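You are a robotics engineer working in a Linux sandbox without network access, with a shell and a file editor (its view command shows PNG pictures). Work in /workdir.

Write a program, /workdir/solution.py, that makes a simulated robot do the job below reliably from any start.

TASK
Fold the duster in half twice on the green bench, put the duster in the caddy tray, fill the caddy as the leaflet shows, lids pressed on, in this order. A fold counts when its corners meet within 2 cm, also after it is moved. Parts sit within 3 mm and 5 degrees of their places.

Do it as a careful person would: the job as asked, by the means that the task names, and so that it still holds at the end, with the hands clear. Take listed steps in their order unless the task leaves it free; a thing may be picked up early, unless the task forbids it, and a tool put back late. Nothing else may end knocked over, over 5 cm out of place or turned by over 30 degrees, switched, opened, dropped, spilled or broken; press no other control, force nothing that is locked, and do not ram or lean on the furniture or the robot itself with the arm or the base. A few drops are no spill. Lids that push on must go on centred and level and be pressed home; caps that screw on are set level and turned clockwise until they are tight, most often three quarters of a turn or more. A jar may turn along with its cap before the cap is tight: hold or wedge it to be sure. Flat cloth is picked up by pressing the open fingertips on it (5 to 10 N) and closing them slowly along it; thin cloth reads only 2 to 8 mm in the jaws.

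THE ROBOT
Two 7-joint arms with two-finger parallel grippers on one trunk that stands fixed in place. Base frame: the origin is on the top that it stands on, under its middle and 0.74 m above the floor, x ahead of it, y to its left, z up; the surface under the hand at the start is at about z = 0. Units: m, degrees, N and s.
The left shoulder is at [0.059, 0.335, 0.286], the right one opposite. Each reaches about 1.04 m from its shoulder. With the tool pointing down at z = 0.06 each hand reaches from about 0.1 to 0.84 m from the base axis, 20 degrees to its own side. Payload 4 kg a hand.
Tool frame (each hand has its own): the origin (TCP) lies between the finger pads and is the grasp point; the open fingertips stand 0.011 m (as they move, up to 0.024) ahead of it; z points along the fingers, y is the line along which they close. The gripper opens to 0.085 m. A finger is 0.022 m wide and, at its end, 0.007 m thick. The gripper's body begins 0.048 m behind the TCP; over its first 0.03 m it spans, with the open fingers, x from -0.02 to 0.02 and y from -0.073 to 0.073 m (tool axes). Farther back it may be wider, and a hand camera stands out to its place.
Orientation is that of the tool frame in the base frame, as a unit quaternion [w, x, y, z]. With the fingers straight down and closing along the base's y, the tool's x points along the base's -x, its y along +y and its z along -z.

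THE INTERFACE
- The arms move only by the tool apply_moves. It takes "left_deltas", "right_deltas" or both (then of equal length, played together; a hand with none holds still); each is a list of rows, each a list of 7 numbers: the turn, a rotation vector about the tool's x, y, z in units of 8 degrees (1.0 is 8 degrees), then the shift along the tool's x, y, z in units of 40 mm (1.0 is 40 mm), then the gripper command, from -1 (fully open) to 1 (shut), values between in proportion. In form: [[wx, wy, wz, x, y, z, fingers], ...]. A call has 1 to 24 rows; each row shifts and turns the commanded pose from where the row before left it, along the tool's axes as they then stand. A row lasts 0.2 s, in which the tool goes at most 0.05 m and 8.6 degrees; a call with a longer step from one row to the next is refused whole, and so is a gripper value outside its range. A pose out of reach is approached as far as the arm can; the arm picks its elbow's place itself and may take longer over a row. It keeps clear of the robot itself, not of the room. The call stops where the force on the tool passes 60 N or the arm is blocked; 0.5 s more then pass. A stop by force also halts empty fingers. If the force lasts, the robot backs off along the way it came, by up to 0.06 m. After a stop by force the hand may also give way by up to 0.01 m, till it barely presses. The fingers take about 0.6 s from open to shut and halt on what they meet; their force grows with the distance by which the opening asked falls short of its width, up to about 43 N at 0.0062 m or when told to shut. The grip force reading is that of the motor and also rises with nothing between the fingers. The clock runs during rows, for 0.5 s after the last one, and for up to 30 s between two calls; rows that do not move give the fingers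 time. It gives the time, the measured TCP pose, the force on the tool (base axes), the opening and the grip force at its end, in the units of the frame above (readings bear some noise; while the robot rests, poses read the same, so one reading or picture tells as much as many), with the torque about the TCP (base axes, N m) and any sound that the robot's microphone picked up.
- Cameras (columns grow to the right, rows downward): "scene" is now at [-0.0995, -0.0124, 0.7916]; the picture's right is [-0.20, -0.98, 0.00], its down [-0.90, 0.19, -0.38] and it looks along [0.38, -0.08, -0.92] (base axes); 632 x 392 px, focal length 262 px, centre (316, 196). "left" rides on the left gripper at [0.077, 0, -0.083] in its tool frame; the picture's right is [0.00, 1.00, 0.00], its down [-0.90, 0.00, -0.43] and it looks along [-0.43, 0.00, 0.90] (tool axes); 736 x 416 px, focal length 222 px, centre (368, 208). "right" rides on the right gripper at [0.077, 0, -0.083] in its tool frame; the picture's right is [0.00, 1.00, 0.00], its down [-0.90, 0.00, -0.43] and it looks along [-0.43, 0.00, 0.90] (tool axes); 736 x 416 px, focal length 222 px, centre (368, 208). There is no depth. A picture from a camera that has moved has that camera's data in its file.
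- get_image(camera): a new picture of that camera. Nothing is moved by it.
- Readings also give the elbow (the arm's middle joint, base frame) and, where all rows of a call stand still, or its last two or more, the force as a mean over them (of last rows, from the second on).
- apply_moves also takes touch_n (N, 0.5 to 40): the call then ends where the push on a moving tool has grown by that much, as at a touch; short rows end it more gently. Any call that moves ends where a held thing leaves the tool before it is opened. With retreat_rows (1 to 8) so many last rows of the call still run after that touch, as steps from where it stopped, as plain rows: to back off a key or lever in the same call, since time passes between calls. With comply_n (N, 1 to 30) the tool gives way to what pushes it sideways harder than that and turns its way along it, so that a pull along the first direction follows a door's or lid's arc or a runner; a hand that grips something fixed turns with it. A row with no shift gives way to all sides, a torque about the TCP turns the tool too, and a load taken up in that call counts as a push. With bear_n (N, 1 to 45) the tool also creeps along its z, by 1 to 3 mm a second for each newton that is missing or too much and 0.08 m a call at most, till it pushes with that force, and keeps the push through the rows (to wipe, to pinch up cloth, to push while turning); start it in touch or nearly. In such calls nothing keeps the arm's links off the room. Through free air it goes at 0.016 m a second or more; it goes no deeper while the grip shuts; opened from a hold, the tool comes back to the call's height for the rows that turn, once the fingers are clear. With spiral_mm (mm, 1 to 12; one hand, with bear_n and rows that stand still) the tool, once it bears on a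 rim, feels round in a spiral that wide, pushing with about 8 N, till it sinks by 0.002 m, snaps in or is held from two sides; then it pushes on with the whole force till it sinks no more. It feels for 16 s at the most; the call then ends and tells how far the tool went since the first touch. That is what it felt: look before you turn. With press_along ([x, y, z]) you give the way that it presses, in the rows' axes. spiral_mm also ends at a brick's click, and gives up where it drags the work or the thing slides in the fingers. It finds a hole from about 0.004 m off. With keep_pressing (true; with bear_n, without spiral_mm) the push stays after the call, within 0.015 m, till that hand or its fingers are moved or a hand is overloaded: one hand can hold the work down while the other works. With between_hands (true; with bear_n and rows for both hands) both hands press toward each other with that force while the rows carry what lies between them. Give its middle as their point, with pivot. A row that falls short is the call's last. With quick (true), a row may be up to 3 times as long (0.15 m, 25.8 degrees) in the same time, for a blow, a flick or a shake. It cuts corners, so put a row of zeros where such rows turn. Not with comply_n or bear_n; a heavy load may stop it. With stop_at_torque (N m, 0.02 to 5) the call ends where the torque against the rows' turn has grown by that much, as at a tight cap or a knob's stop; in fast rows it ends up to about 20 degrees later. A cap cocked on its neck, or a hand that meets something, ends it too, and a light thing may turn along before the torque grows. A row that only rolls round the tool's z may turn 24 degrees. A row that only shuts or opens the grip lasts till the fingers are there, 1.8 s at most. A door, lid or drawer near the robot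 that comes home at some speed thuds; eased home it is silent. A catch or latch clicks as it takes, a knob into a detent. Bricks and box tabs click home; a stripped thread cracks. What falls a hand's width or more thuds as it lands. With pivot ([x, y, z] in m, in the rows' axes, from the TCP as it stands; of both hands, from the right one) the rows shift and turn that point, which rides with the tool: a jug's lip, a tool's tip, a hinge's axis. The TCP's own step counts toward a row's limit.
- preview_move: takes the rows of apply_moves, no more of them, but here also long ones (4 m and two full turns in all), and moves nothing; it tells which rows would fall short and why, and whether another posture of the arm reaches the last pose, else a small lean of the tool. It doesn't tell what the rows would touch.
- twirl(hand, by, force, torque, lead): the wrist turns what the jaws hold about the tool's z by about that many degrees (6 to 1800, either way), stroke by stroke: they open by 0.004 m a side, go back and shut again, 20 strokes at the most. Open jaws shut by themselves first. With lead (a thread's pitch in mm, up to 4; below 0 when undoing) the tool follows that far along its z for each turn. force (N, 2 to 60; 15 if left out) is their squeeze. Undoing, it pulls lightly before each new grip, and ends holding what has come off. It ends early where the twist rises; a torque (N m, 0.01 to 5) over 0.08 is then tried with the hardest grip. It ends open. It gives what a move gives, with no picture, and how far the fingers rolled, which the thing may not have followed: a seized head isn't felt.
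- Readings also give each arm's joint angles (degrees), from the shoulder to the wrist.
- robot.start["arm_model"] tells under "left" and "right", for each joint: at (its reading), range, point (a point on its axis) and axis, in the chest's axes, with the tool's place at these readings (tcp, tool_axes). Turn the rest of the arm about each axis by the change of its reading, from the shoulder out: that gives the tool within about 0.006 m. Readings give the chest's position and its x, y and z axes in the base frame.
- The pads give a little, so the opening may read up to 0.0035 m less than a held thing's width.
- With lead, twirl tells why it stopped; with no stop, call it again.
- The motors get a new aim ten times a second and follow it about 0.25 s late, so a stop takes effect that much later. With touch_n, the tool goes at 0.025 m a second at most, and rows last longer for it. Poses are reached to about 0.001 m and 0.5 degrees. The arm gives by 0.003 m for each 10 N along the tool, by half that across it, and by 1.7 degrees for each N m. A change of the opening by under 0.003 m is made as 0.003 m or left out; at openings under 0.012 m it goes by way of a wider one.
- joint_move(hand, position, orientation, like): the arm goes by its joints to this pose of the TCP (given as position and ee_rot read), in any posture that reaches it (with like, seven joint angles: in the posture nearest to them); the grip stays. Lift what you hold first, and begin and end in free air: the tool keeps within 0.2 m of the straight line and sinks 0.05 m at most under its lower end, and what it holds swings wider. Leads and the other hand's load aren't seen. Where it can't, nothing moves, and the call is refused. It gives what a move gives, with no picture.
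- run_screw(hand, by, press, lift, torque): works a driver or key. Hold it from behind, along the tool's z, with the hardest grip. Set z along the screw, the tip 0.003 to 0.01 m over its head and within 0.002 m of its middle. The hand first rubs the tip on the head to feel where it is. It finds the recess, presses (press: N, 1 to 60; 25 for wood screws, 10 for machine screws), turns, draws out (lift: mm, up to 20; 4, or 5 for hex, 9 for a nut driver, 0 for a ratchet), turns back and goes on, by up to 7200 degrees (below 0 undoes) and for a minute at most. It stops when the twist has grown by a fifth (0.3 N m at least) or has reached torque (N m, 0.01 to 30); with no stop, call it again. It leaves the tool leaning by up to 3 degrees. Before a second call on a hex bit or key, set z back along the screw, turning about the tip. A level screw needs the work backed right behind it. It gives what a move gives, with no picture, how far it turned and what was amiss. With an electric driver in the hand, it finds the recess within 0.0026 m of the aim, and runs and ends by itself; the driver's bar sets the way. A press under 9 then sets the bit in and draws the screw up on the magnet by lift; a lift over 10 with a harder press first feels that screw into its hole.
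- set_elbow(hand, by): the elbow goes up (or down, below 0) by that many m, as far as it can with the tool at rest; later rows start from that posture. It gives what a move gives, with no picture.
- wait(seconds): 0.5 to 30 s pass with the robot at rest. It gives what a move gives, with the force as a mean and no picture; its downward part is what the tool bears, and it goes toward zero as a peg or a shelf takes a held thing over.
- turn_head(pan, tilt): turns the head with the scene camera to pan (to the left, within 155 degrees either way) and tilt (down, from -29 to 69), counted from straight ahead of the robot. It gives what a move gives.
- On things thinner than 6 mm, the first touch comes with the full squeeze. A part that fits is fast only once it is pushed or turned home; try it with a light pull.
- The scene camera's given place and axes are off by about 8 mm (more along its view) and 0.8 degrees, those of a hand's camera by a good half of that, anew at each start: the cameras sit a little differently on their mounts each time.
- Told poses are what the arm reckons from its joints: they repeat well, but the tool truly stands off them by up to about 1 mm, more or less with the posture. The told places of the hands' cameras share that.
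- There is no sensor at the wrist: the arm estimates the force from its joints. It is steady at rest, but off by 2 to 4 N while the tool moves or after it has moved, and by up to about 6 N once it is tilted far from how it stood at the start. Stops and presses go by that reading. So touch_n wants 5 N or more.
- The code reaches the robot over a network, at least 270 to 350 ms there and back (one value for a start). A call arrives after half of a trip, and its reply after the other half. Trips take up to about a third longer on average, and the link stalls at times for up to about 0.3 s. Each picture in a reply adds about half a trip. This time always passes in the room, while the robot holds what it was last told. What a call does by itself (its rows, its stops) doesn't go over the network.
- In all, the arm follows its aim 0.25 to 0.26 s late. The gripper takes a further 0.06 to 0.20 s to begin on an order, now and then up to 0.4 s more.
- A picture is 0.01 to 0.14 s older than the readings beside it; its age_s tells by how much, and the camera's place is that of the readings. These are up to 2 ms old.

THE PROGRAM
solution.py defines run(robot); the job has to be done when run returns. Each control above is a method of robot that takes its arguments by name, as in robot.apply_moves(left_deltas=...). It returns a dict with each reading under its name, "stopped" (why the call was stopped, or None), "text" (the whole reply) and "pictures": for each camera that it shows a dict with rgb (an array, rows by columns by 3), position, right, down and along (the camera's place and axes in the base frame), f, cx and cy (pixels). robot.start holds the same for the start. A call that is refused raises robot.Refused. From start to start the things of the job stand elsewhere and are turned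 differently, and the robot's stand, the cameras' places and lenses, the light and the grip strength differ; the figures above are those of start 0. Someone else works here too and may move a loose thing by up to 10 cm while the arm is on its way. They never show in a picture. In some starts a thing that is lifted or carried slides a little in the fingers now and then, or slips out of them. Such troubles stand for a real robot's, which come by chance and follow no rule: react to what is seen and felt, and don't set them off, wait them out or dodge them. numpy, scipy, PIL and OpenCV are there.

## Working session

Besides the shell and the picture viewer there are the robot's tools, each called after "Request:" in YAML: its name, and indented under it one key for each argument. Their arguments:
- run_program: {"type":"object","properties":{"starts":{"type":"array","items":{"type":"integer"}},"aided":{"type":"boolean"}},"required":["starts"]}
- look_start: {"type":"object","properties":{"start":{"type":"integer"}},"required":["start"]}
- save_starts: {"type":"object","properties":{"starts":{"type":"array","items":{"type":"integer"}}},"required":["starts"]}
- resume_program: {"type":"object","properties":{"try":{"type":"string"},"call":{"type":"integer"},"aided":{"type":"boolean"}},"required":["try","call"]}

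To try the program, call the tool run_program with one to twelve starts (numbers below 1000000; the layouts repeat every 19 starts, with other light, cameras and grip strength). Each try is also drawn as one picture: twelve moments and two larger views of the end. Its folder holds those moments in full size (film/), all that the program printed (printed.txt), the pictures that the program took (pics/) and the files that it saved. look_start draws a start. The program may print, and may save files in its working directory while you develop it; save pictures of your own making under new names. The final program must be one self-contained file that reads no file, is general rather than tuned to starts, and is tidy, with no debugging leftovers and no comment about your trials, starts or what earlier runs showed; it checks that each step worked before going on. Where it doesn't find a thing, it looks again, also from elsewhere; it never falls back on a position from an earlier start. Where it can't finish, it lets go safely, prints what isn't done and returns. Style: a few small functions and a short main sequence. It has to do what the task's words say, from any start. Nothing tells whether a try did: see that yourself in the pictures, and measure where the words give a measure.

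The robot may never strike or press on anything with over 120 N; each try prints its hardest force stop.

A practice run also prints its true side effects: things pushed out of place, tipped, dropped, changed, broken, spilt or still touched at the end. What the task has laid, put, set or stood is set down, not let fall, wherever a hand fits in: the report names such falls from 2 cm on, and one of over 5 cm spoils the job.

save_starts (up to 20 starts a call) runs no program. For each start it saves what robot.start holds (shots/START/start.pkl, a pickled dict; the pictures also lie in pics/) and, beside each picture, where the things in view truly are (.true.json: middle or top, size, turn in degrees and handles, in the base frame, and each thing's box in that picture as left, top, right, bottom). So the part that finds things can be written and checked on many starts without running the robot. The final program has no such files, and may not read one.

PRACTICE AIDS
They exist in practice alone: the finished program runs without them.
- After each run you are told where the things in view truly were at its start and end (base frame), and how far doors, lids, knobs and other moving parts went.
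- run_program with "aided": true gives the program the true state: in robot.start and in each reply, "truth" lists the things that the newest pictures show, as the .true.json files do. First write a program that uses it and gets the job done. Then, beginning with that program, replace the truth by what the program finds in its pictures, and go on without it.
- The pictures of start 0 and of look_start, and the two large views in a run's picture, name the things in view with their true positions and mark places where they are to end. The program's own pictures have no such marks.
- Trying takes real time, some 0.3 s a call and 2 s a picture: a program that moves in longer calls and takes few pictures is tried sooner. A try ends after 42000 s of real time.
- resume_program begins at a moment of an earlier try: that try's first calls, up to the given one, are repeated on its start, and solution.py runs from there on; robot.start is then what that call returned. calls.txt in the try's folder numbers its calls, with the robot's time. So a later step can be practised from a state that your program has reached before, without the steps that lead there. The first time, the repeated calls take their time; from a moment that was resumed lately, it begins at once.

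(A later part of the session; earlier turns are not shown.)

Request:
resume_program:
  try: "110_start514"
  call: 380
  aided: true

```text
start 514: the program ran to its end; ended at 888 s after 16 calls; force stops 0; side effects: duster is still touched; picture: runs/113_start514/film.png
truly, at the start (base frame, m): duster middle [0.391, 0.361, 0.022], its own corners [[0.322, 0.299, 0.005], [0.308, 0.387, 0.001], [0.439, 0.337, 0.025], [0.438, 0.268, 0.001]], 20% lying open; green bench top [0.325, -0.135, 0.0], turned 90.0 degrees; caddy tray top [0.365, -0.078, 0.018], turned 90.0 degrees; small oil bottle middle [0.414, -0.489, 0.015], turned 2.0 degrees; small cleaner bottle middle [0.264, -0.383, 0.053], turned -104.0 degrees; small cream bottle middle [0.31, -0.395, 0.053], turned -90.0 degrees; polish tin middle [0.184, 0.043, 0.021], turned -31.0 degrees; polish tin middle [0.175, -0.051, 0.026], turned -46.0 degrees; shine brush middle [0.185, -0.407, 0.028], turned -102.0 degrees; polish knob middle [0.26, -0.432, 0.035], turned 76.0 degrees; polish lid middle [0.192, -0.315, 0.017], turned -172.0 degrees; polish lid middle [0.178, -0.169, 0.017], turned -65.0 degrees; caddy leaflet middle [0.593, -0.259, 0.133], turned -90.0 degrees; care caddy middle [0.365, -0.157, 0.026], turned -90.0 degrees; caddy board middle [0.315, -0.205, 0.006], turned -90.0 degrees
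truly, at the end (base frame, m): duster middle [0.388, 0.278, 0.006], its own corners [[0.451, 0.422, 0.001], [0.243, 0.219, 0.005], [0.245, 0.236, 0.002], [0.435, 0.419, 0.006]], 47% lying open; green bench top [0.325, -0.135, 0.0], turned 90.0 degrees; caddy tray top [0.365, -0.078, 0.018], turned 90.0 degrees; small oil bottle middle [0.414, -0.489, 0.015], turned 2.0 degrees; small cleaner bottle middle [0.264, -0.383, 0.053], turned -104.0 degrees; polish tin middle [0.184, 0.043, 0.021], turned -31.0 degrees; polish tin middle [0.175, -0.051, 0.026], turned -46.0 degrees; shine brush middle [0.185, -0.407, 0.028], turned -102.0 degrees; polish lid middle [0.192, -0.315, 0.017], turned -172.0 degrees; polish lid middle [0.178, -0.169, 0.017], turned -65.0 degrees; leather coin purse middle [0.355, 0.546, 0.008], turned -4.0 degrees; brown mailer right inner wall middle [0.227, 0.642, 0.002], turned to 0.0 degrees (shut 90.0, open 0.0); brown mailer right wall top middle [0.227, 0.681, 0.002], turned to 0.0 degrees (shut 90.0, open 0.0); care caddy middle [0.365, -0.157, 0.026], turned -90.0 degrees; brown mailer right back ear middle [0.318, 0.736, 0.002], turned to 0.0 degrees (shut 90.0, open 0.0); brown mailer right outer wall middle [0.227, 0.721, 0.002], turned to -0.0 degrees (shut 90.0, open 0.0)
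truly, parts that move: brown mailer right inner wall turns from 90 (shut) to 0 (open) degrees: 0 at the start, 0 to 0 on the way, 0 at the end; brown mailer right wall top turns from 90 (shut) to 0 (open) degrees: 0 at the start, 0 to 0 on the way, 0 at the end; brown mailer right outer wall turns from 90 (shut) to 0 (open) degrees: -0 at the start, -0 to -0 on the way, -0 at the end; brown mailer right back ear turns from 90 (shut) to 0 (open) degrees: 0 at the start, 0 to 0 on the way, 0 at the end
```

```bash
cd /workdir; cat runs/113_start514/log.txt | cut -c1-200; N=12 python3 dev/strip.py 4 113
```

```text
[    0]   leans [4, 8]
[    1]     # start 1 0 [244,244] u [148,-147,-146,147] v [18,21,24,25] z [1,3,4,5] tip [557,564]
[   43]   shut 6 [(0.002, 7)]
[   65] dent [89,22]
[   68]     # up 10 844 [344,20] u [146,-145,-144,143] v [1,5,6,4] z [1,4,5,5] tip [498,72]
[   83]     # down 12 847 [344,20] u [146,-145,-144,144] v [1,5,6,3] z [1,4,5,5] tip [93,79]
[  286]     # lifted 16 887 [20,20] u [146,-145,-131,133] v [1,4,15,10] z [1,5,2,6] tip [195,204]
```

View /workdir/v/a.png

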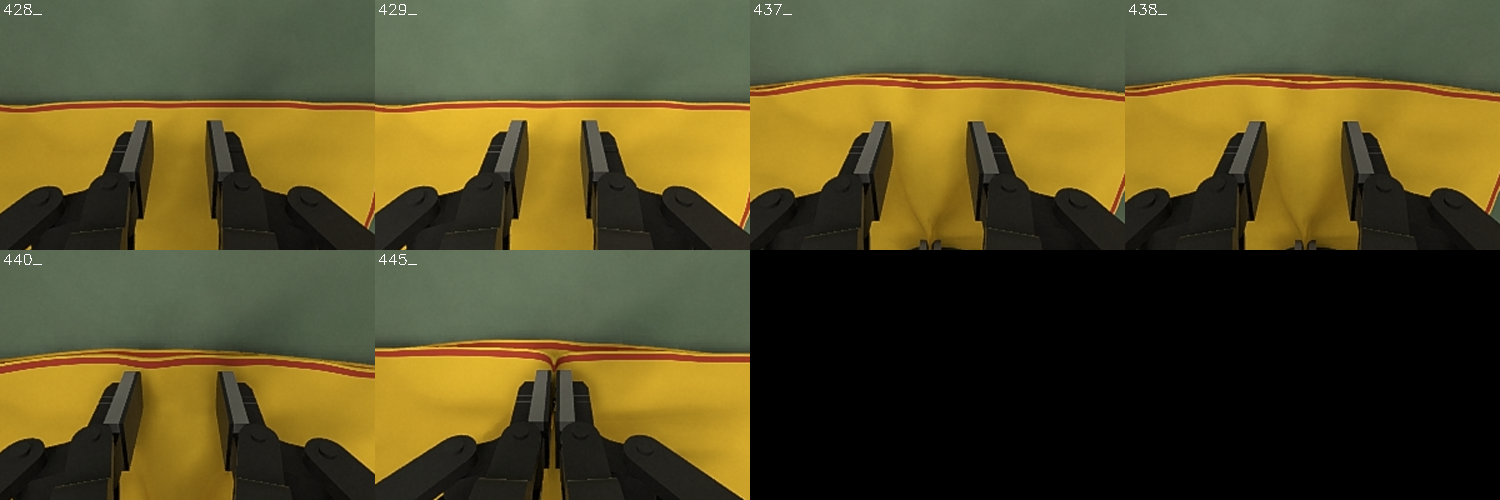

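```bash
cd /workdir && python3 - <<'EOF'
s=open('dev/exp41.py').read()
s=s.replace("reach=view.at(view.mask,level(left)+np.outer(across,np.cross(out,Z))+np.arange(-.02,0.05,CELL)[:,None,None]*out).sum(axis=0)*CELL",
"reach=np.maximum.accumulate(view.at(view.mask,level(left)+np.outer(across,np.cross(out,Z))+np.arange(0.05,-.01,-CELL)[:,None,None]*out)).sum(axis=0)*CELL")
open('dev/exp41.py','w').write(s)
s=open('dev/t_dent.py').read()
s=s.replace("reach=view.at(view.mask,level(left)+np.outer(across,np.cross(out,Z))+np.arange(0,0.05,CELL)[:,None,None]*out).sum(axis=0)*CELL",
"reach=np.maximum.accumulate(view.at(view.mask,level(left)+np.outer(across,np.cross(out,Z))+np.arange(0.05,-.01,-CELL)[:,None,None]*out)).sum(axis=0)*CELL; print(mm(reach))").replace("sorted(glob.glob('runs/10[79]_start*'))+['runs/111_start514','runs/112_start514']","['runs/109_start242','runs/111_start514','runs/112_start514','runs/113_start514']")
open('dev/t_dent2.py','w').write(s)
EOF
python3 dev/t_dent2.py
```

```text
[25,25,25,25,25,25,25,25,26,26,25,26,25,26,25,25,25,25,25,25,25,25,25,25,25,25,25,25,25,25,25,25,25,25,25,26,26,26,26,26,26,26,26,26,26,25,25,26,25,25,25]
[28,28,28,28,28,28,28,28,28,28,29,29,28,28,28,27,27,27,27,27,27,26,26,26,26,27,27,27,27,27,26,27,27,28,28,28,29,29,29,29,29,29,29,29,29,29,28,28,28,28,28]
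[29,29,30,30,30,30,30,30,30,30,31,31,31,31,30,30,30,31,31,30,31,31,31,31,31,31,31,32,32,31,30,30,30,31,31,31,31,31,31,30,30,30,30,30,29,29,28,28,28,28,28]
[32,32,32,33,33,33,33,33,32,32,33,33,33,33,33,32,32,32,32,31,31,31,30,30,31,31,31,31,31,31,31,31,32,32,31,31,32,32,32,32,32,32,32,32,32,32,32,32,32,31,31]
109_start242 1.3@-2 60,11.5 w40 d2 | 2.8@-4 34,9 w53 d2 | 0.1@-10 60,10 w33 d3 | 1.9@-4 60,13 w40 d3
[31,31,32,33,33,32,33,33,33,33,32,31,31,31,31,31,32,32,32,32,32,32,32,32,31,31,31,31,32,32,32,32,32,33,33,33,33,33,33,33,33,33,33,33,32,32,32,32,32,32,33]
111_start514 1.2@-2 None w d0
[32,32,33,32,34,34,34,34,33,33,33,33,34,34,34,34,34,34,34,34,34,33,34,35,35,35,35,35,35,35,34,33,33,33,33,34,34,34,34,34,34,34,33,33,33,33,32,32,32,32,33]
[32,32,33,33,33,33,33,34,34,34,34,34,34,34,34,34,34,34,34,34,34,34,34,34,34,34,34,34,34,34,34,34,34,34,34,34,35,35,35,34,34,34,34,34,34,34,34,33,33,33,33]
112_start514 0.0@14 None w28 d53 | 0.6@-2 None w28 d53
[31,31,31,31,31,32,32,32,32,31,32,32,32,32,31,31,32,32,32,32,32,32,32,32,31,32,33,32,32,31,31,31,31,31,32,31,31,31,31,31,31,31,30,30,31,30,31,30,30,30,30]
113_start514 0.2@22 None w20 d14
```

```bash
cd /workdir && bash dev/build.sh dev/notes.py dev/exp40.py dev/exp41.py
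```

```text
DUPLICATES ['run']
```

Request:
resume_program:
  try: "110_start514"
  call: 380
  aided: true

```text
start 514: the program ran to its end; ended at 903 s after 27 calls; force stops 0; side effects: duster is still touched; picture: runs/114_start514/film.png
truly, at the start (base frame, m): duster middle [0.391, 0.361, 0.022], its own corners [[0.322, 0.299, 0.005], [0.308, 0.387, 0.001], [0.439, 0.337, 0.025], [0.438, 0.268, 0.001]], 20% lying open; green bench top [0.325, -0.135, 0.0], turned 90.0 degrees; caddy tray top [0.365, -0.078, 0.018], turned 90.0 degrees; small oil bottle middle [0.414, -0.489, 0.015], turned 2.0 degrees; small cleaner bottle middle [0.264, -0.383, 0.053], turned -104.0 degrees; small cream bottle middle [0.31, -0.395, 0.053], turned -90.0 degrees; polish tin middle [0.184, 0.043, 0.021], turned -31.0 degrees; polish tin middle [0.175, -0.051, 0.026], turned -46.0 degrees; shine brush middle [0.185, -0.407, 0.028], turned -102.0 degrees; polish knob middle [0.26, -0.432, 0.035], turned 76.0 degrees; polish lid middle [0.192, -0.315, 0.017], turned -172.0 degrees; polish lid middle [0.178, -0.169, 0.017], turned -65.0 degrees; caddy leaflet middle [0.593, -0.259, 0.133], turned -90.0 degrees; care caddy middle [0.365, -0.157, 0.026], turned -90.0 degrees; caddy board middle [0.315, -0.205, 0.006], turned -90.0 degrees
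truly, at the end (base frame, m): duster middle [0.394, 0.275, 0.006], its own corners [[0.454, 0.409, 0.001], [0.263, 0.216, 0.004], [0.263, 0.219, 0.005], [0.448, 0.41, 0.006]], 43% lying open; green bench top [0.325, -0.135, 0.0], turned 90.0 degrees; caddy tray top [0.365, -0.078, 0.018], turned 90.0 degrees; small oil bottle middle [0.414, -0.489, 0.015], turned 2.0 degrees; small cleaner bottle middle [0.264, -0.383, 0.053], turned -104.0 degrees; polish tin middle [0.184, 0.043, 0.021], turned -31.0 degrees; polish tin middle [0.175, -0.051, 0.026], turned -46.0 degrees; shine brush middle [0.185, -0.407, 0.028], turned -102.0 degrees; polish lid middle [0.192, -0.315, 0.017], turned -172.0 degrees; polish lid middle [0.178, -0.169, 0.017], turned -65.0 degrees; leather coin purse middle [0.355, 0.546, 0.008], turned -4.0 degrees; brown mailer right inner wall middle [0.227, 0.642, 0.002], turned to 0.0 degrees (shut 90.0, open 0.0); brown mailer right wall top middle [0.227, 0.681, 0.002], turned to 0.0 degrees (shut 90.0, open 0.0); care caddy middle [0.365, -0.157, 0.026], turned -90.0 degrees; brown mailer right back ear middle [0.318, 0.736, 0.002], turned to 0.0 degrees (shut 90.0, open 0.0); brown mailer right outer wall middle [0.227, 0.721, 0.002], turned to -0.0 degrees (shut 90.0, open 0.0)
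truly, parts that move: brown mailer right inner wall turns from 90 (shut) to 0 (open) degrees: 0 at the start, 0 to 0 on the way, 0 at the end; brown mailer right wall top turns from 90 (shut) to 0 (open) degrees: 0 at the start, 0 to 0 on the way, 0 at the end; brown mailer right outer wall turns from 90 (shut) to 0 (open) degrees: -0 at the start, -0 to -0 on the way, -0 at the end; brown mailer right back ear turns from 90 (shut) to 0 (open) degrees: 0 at the start, 0 to 0 on the way, 0 at the end
```

```bash
cd /workdir; cat runs/114_start514/log.txt | cut -c1-200; N=12 python3 dev/strip.py 4 114
```

```text
[    0]   leans [4, 8]
[    1]     # start 1 0 [244,244] u [148,-147,-146,147] v [18,21,24,25] z [1,3,4,5] tip [557,564]
[   63]   shut 6 [(0.0052, 7)]
[   83] dent [13,-12]
[   92]     # high0.025 11 851 [344,32] u [141,-141,-138,137] v [3,2,4,6] z [1,4,5,5] tip [506,250]
[  101] dent [12,-14]
[  111]     # high0.04 15 855 [344,32] u [136,-137,-133,133] v [-2,-3,-1,2] z [1,4,5,5] tip [506,408]
[  122] dent [11,-14]
[  134]     # high0.055 19 860 [344,32] u [130,-131,-129,127] v [-9,-12,-10,-6] z [1,4,5,5] tip [506,553]
[  146] dent [28,-4]
[  149]     # up 22 863 [344,32] u [137,-132,-129,134] v [-10,-11,-10,-6] z [1,4,5,5] tip [506,99]
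[  160]     # down 24 866 [344,32] u [139,-133,-130,136] v [-11,-12,-9,-6] z [1,4,5,5] tip [88,100]
[  321] CRASH Traceback (most recent call last):
  File "solution.py", line 2264, in run
    try: main(robot)
         ~~~~^^^^^^^
  File "solution.py", line 2291, in main
    carry(rig, stepped(grips, 0.02 * Z), 0.05); pins(rig,'lifted',grips)
    ~~~~~^^^^^^^^^^^^^^^^^^^^^^^^^^^^^^^^^^^^^
  File "solution.py", line 1670, in carry
    raise Trouble("the duster is not in the fingers")
<run_path>.Trouble: the duster is not in the fingers
```

View /workdir/v/a.png

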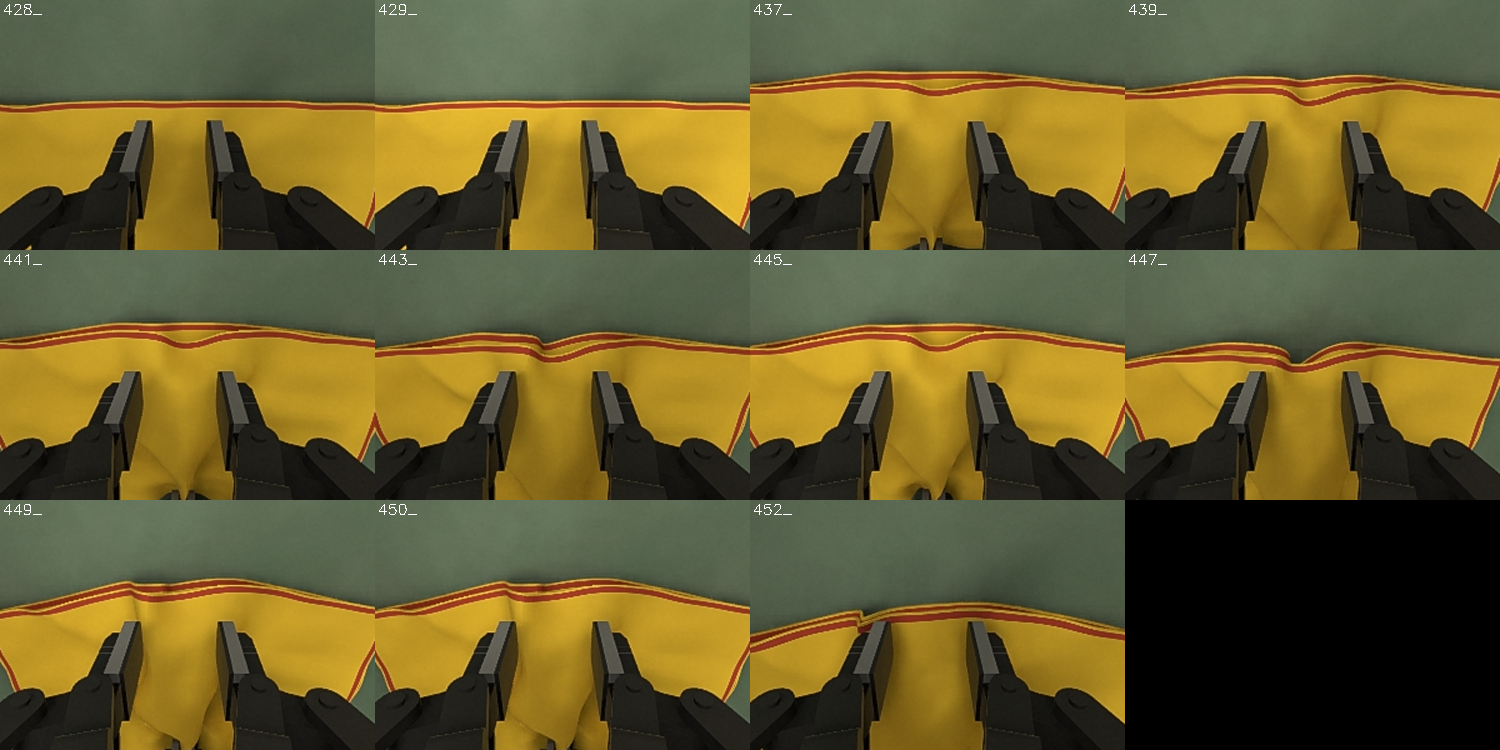

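```bash
cd /workdir && cat > /tmp/e4.py <<'EOF'
import sys; sys.path.insert(0,'/workdir/dev')
from ed import *
swap('85_cloth',take_both_layers='''def dent(picture, spot, outward):
    """How deep a dent the outline beyond a spot shows, as it does where the lowest layer stands off the bench."""
    view, across = TopView([picture], spot, 0.09), np.outer(np.arange(-0.044, 0.045, 0.002), np.cross(outward, Z))
    cloth = view.at(view.mask, spot + across + np.arange(0.05, -0.01, -CELL)[:, None, None] * outward)
    edge = ndimage.uniform_filter1d(np.maximum.accumulate(cloth).sum(axis=0) * CELL, 3)
    log('ACT dent' + mm(10 * ((edge[:-28] + edge[28:]) / 2 - edge[14:-14]).max()))
    return ((edge[:-28] + edge[28:]) / 2 - edge[14:-14]).max()


def take_both_layers(rig, grips):
    """Pinch the doubled duster at its crease and lift that until both layers rise as one ridge for the other hand.

    That hand closes without pressing, which would shift the layers against each other."""
    def bring(hand, frame, height):
        rig.glide({hand: [shifted(frame, height * Z)]}, 0.05)

    left, right = (apply(grips[hand], Z * fingertip(0)) for hand in HANDS)
    tipped = about(right, spun(20, unit(np.cross(left - right, Z)))) @ grips["right"]
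    bring("left", grips["left"], 0.05)
    shut_on(rig, ["right"], on_top(rig, ["right"], 7))
    for lift in (0.015, 0.02, 0.03, 0.04, 0.05, 0.06):
        bring("right", tipped, lift)
        rig.jaws({"left": 0.035})
        if dent(look(rig, "left"), left, unit(left - right)) > 0.0023 or lift > 0.04:
            bring("left", grips["left"], 0.009)
            with suppress(Slipped):    # layers that shift between the fingers
                rig.jaws({"left": 0}, 10)
            rig.play({"left": [[0] * 6 + [1]]})
            log('ACT G' + mm([lift, rig.width('left') * 10, rig.width('right') * 10]))
            if rig.width("left") > 0.0027:
                return carry(rig, stepped(grips, max(lift, 0.02) * Z), 0.05)
            release(rig, stepped({"left": grips["left"]}, 0.05 * Z))
    raise Trouble("the fingers do not hold both layers of the duster")
''')
EOF
python3 /tmp/e4.py; cat > dev/exp41.py <<'EOF'
def main(robot):
    rig,view=resumed(robot,514); grips,up,down,off,end=second(rig,view)
    take_both_layers(rig,grips); pins(rig,'lifted',grips)
    lay(rig,up,down,off); rig.robot.get_image(camera='left'); C,t=tc(rig); log('GAP',mm(norm(C[:,None]-C).max()),mm(C-C[2]*[1,1,0]))
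EOF
bash dev/build.sh dev/notes.py dev/exp40.py dev/exp41.py
```

```text
DUPLICATES ['run']
```

Request:
resume_program:
  try: "110_start514"
  call: 380
  aided: true

```text
start 514: the program ran to its end; ended at 916 s after 28 calls; force stops 0; side effects: none; picture: runs/115_start514/film.png
truly, at the start (base frame, m): duster middle [0.391, 0.361, 0.022], its own corners [[0.322, 0.299, 0.005], [0.308, 0.387, 0.001], [0.439, 0.337, 0.025], [0.438, 0.268, 0.001]], 20% lying open; green bench top [0.325, -0.135, 0.0], turned 90.0 degrees; caddy tray top [0.365, -0.078, 0.018], turned 90.0 degrees; small oil bottle middle [0.414, -0.489, 0.015], turned 2.0 degrees; small cleaner bottle middle [0.264, -0.383, 0.053], turned -104.0 degrees; small cream bottle middle [0.31, -0.395, 0.053], turned -90.0 degrees; polish tin middle [0.184, 0.043, 0.021], turned -31.0 degrees; polish tin middle [0.175, -0.051, 0.026], turned -46.0 degrees; shine brush middle [0.185, -0.407, 0.028], turned -102.0 degrees; polish knob middle [0.26, -0.432, 0.035], turned 76.0 degrees; polish lid middle [0.192, -0.315, 0.017], turned -172.0 degrees; polish lid middle [0.178, -0.169, 0.017], turned -65.0 degrees; caddy leaflet middle [0.593, -0.259, 0.133], turned -90.0 degrees; care caddy middle [0.365, -0.157, 0.026], turned -90.0 degrees; caddy board middle [0.315, -0.205, 0.006], turned -90.0 degrees
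truly, at the end (base frame, m): duster middle [0.321, 0.155, 0.007], its own corners [[0.228, 0.207, 0.005], [0.258, 0.236, 0.003], [0.264, 0.241, 0.003], [0.315, 0.229, 0.001]], 27% lying open; green bench top [0.325, -0.135, 0.0], turned 90.0 degrees; caddy tray top [0.365, -0.078, 0.018], turned 90.0 degrees; small cleaner bottle middle [0.264, -0.383, 0.053], turned -104.0 degrees; small cream bottle middle [0.31, -0.395, 0.053], turned -90.0 degrees; polish tin middle [0.184, 0.043, 0.021], turned -31.0 degrees; polish tin middle [0.175, -0.051, 0.026], turned -46.0 degrees; shine brush middle [0.185, -0.407, 0.028], turned -102.0 degrees; polish knob middle [0.26, -0.432, 0.035], turned 76.0 degrees; polish lid middle [0.192, -0.315, 0.017], turned -172.0 degrees; polish lid middle [0.178, -0.169, 0.017], turned -65.0 degrees; care caddy middle [0.365, -0.157, 0.026], turned -90.0 degrees; caddy board middle [0.315, -0.205, 0.006], turned -90.0 degrees; caddy leaflet middle [0.593, -0.259, 0.133], turned -90.0 degrees
truly, parts that move: brown mailer right inner wall turns from 90 (shut) to 0 (open) degrees: 0 at the start, 0 to 0 on the way, 0 at the end; brown mailer right wall top turns from 90 (shut) to 0 (open) degrees: 0 at the start, 0 to 0 on the way, 0 at the end; brown mailer right outer wall turns from 90 (shut) to 0 (open) degrees: -0 at the start, -0 to -0 on the way, -0 at the end; brown mailer right back ear turns from 90 (shut) to 0 (open) degrees: 0 at the start, 0 to 0 on the way, 0 at the end
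```

```bash
cd /workdir; cat runs/115_start514/log.txt | cut -c1-200; N=8 python3 dev/strip.py 4 115
```

```text
[    0]   leans [4, 8]
[    1]     # start 1 0 [244,244] u [148,-147,-146,147] v [18,21,24,25] z [1,3,4,5] tip [557,564]
[   61]   shut 6 [(0.0052, 7)]
[   78] ACT dent3
[   90] ACT dent20
[  102] ACT dent39
[  258] ACT G[30,32,32]
[  269]     # lifted 20 897 [32,32] u [140,-114,-111,135] v [0,16,18,4] z [1,4,4,6] tip [302,301]
[  304]     hung 23 [0.0032, 0.0032] [[-8,-12,11],[-18,18,44],[-18,22,51],[51,11,53]]
[  338]     laid 25 [0.0032, 0.0028] [[-150,-2,4],[-119,27,3],[-112,32,4],[-62,20,1]]
[  355] GAP 90 [[-36,-34,5],[-6,-5,3],[0,0,3],[51,-12,1]]
```

```bash
cd /workdir && N=7 BOX=118,100,618,400 python3 dev/strip.py 3 115
```

```text
(no output)
```

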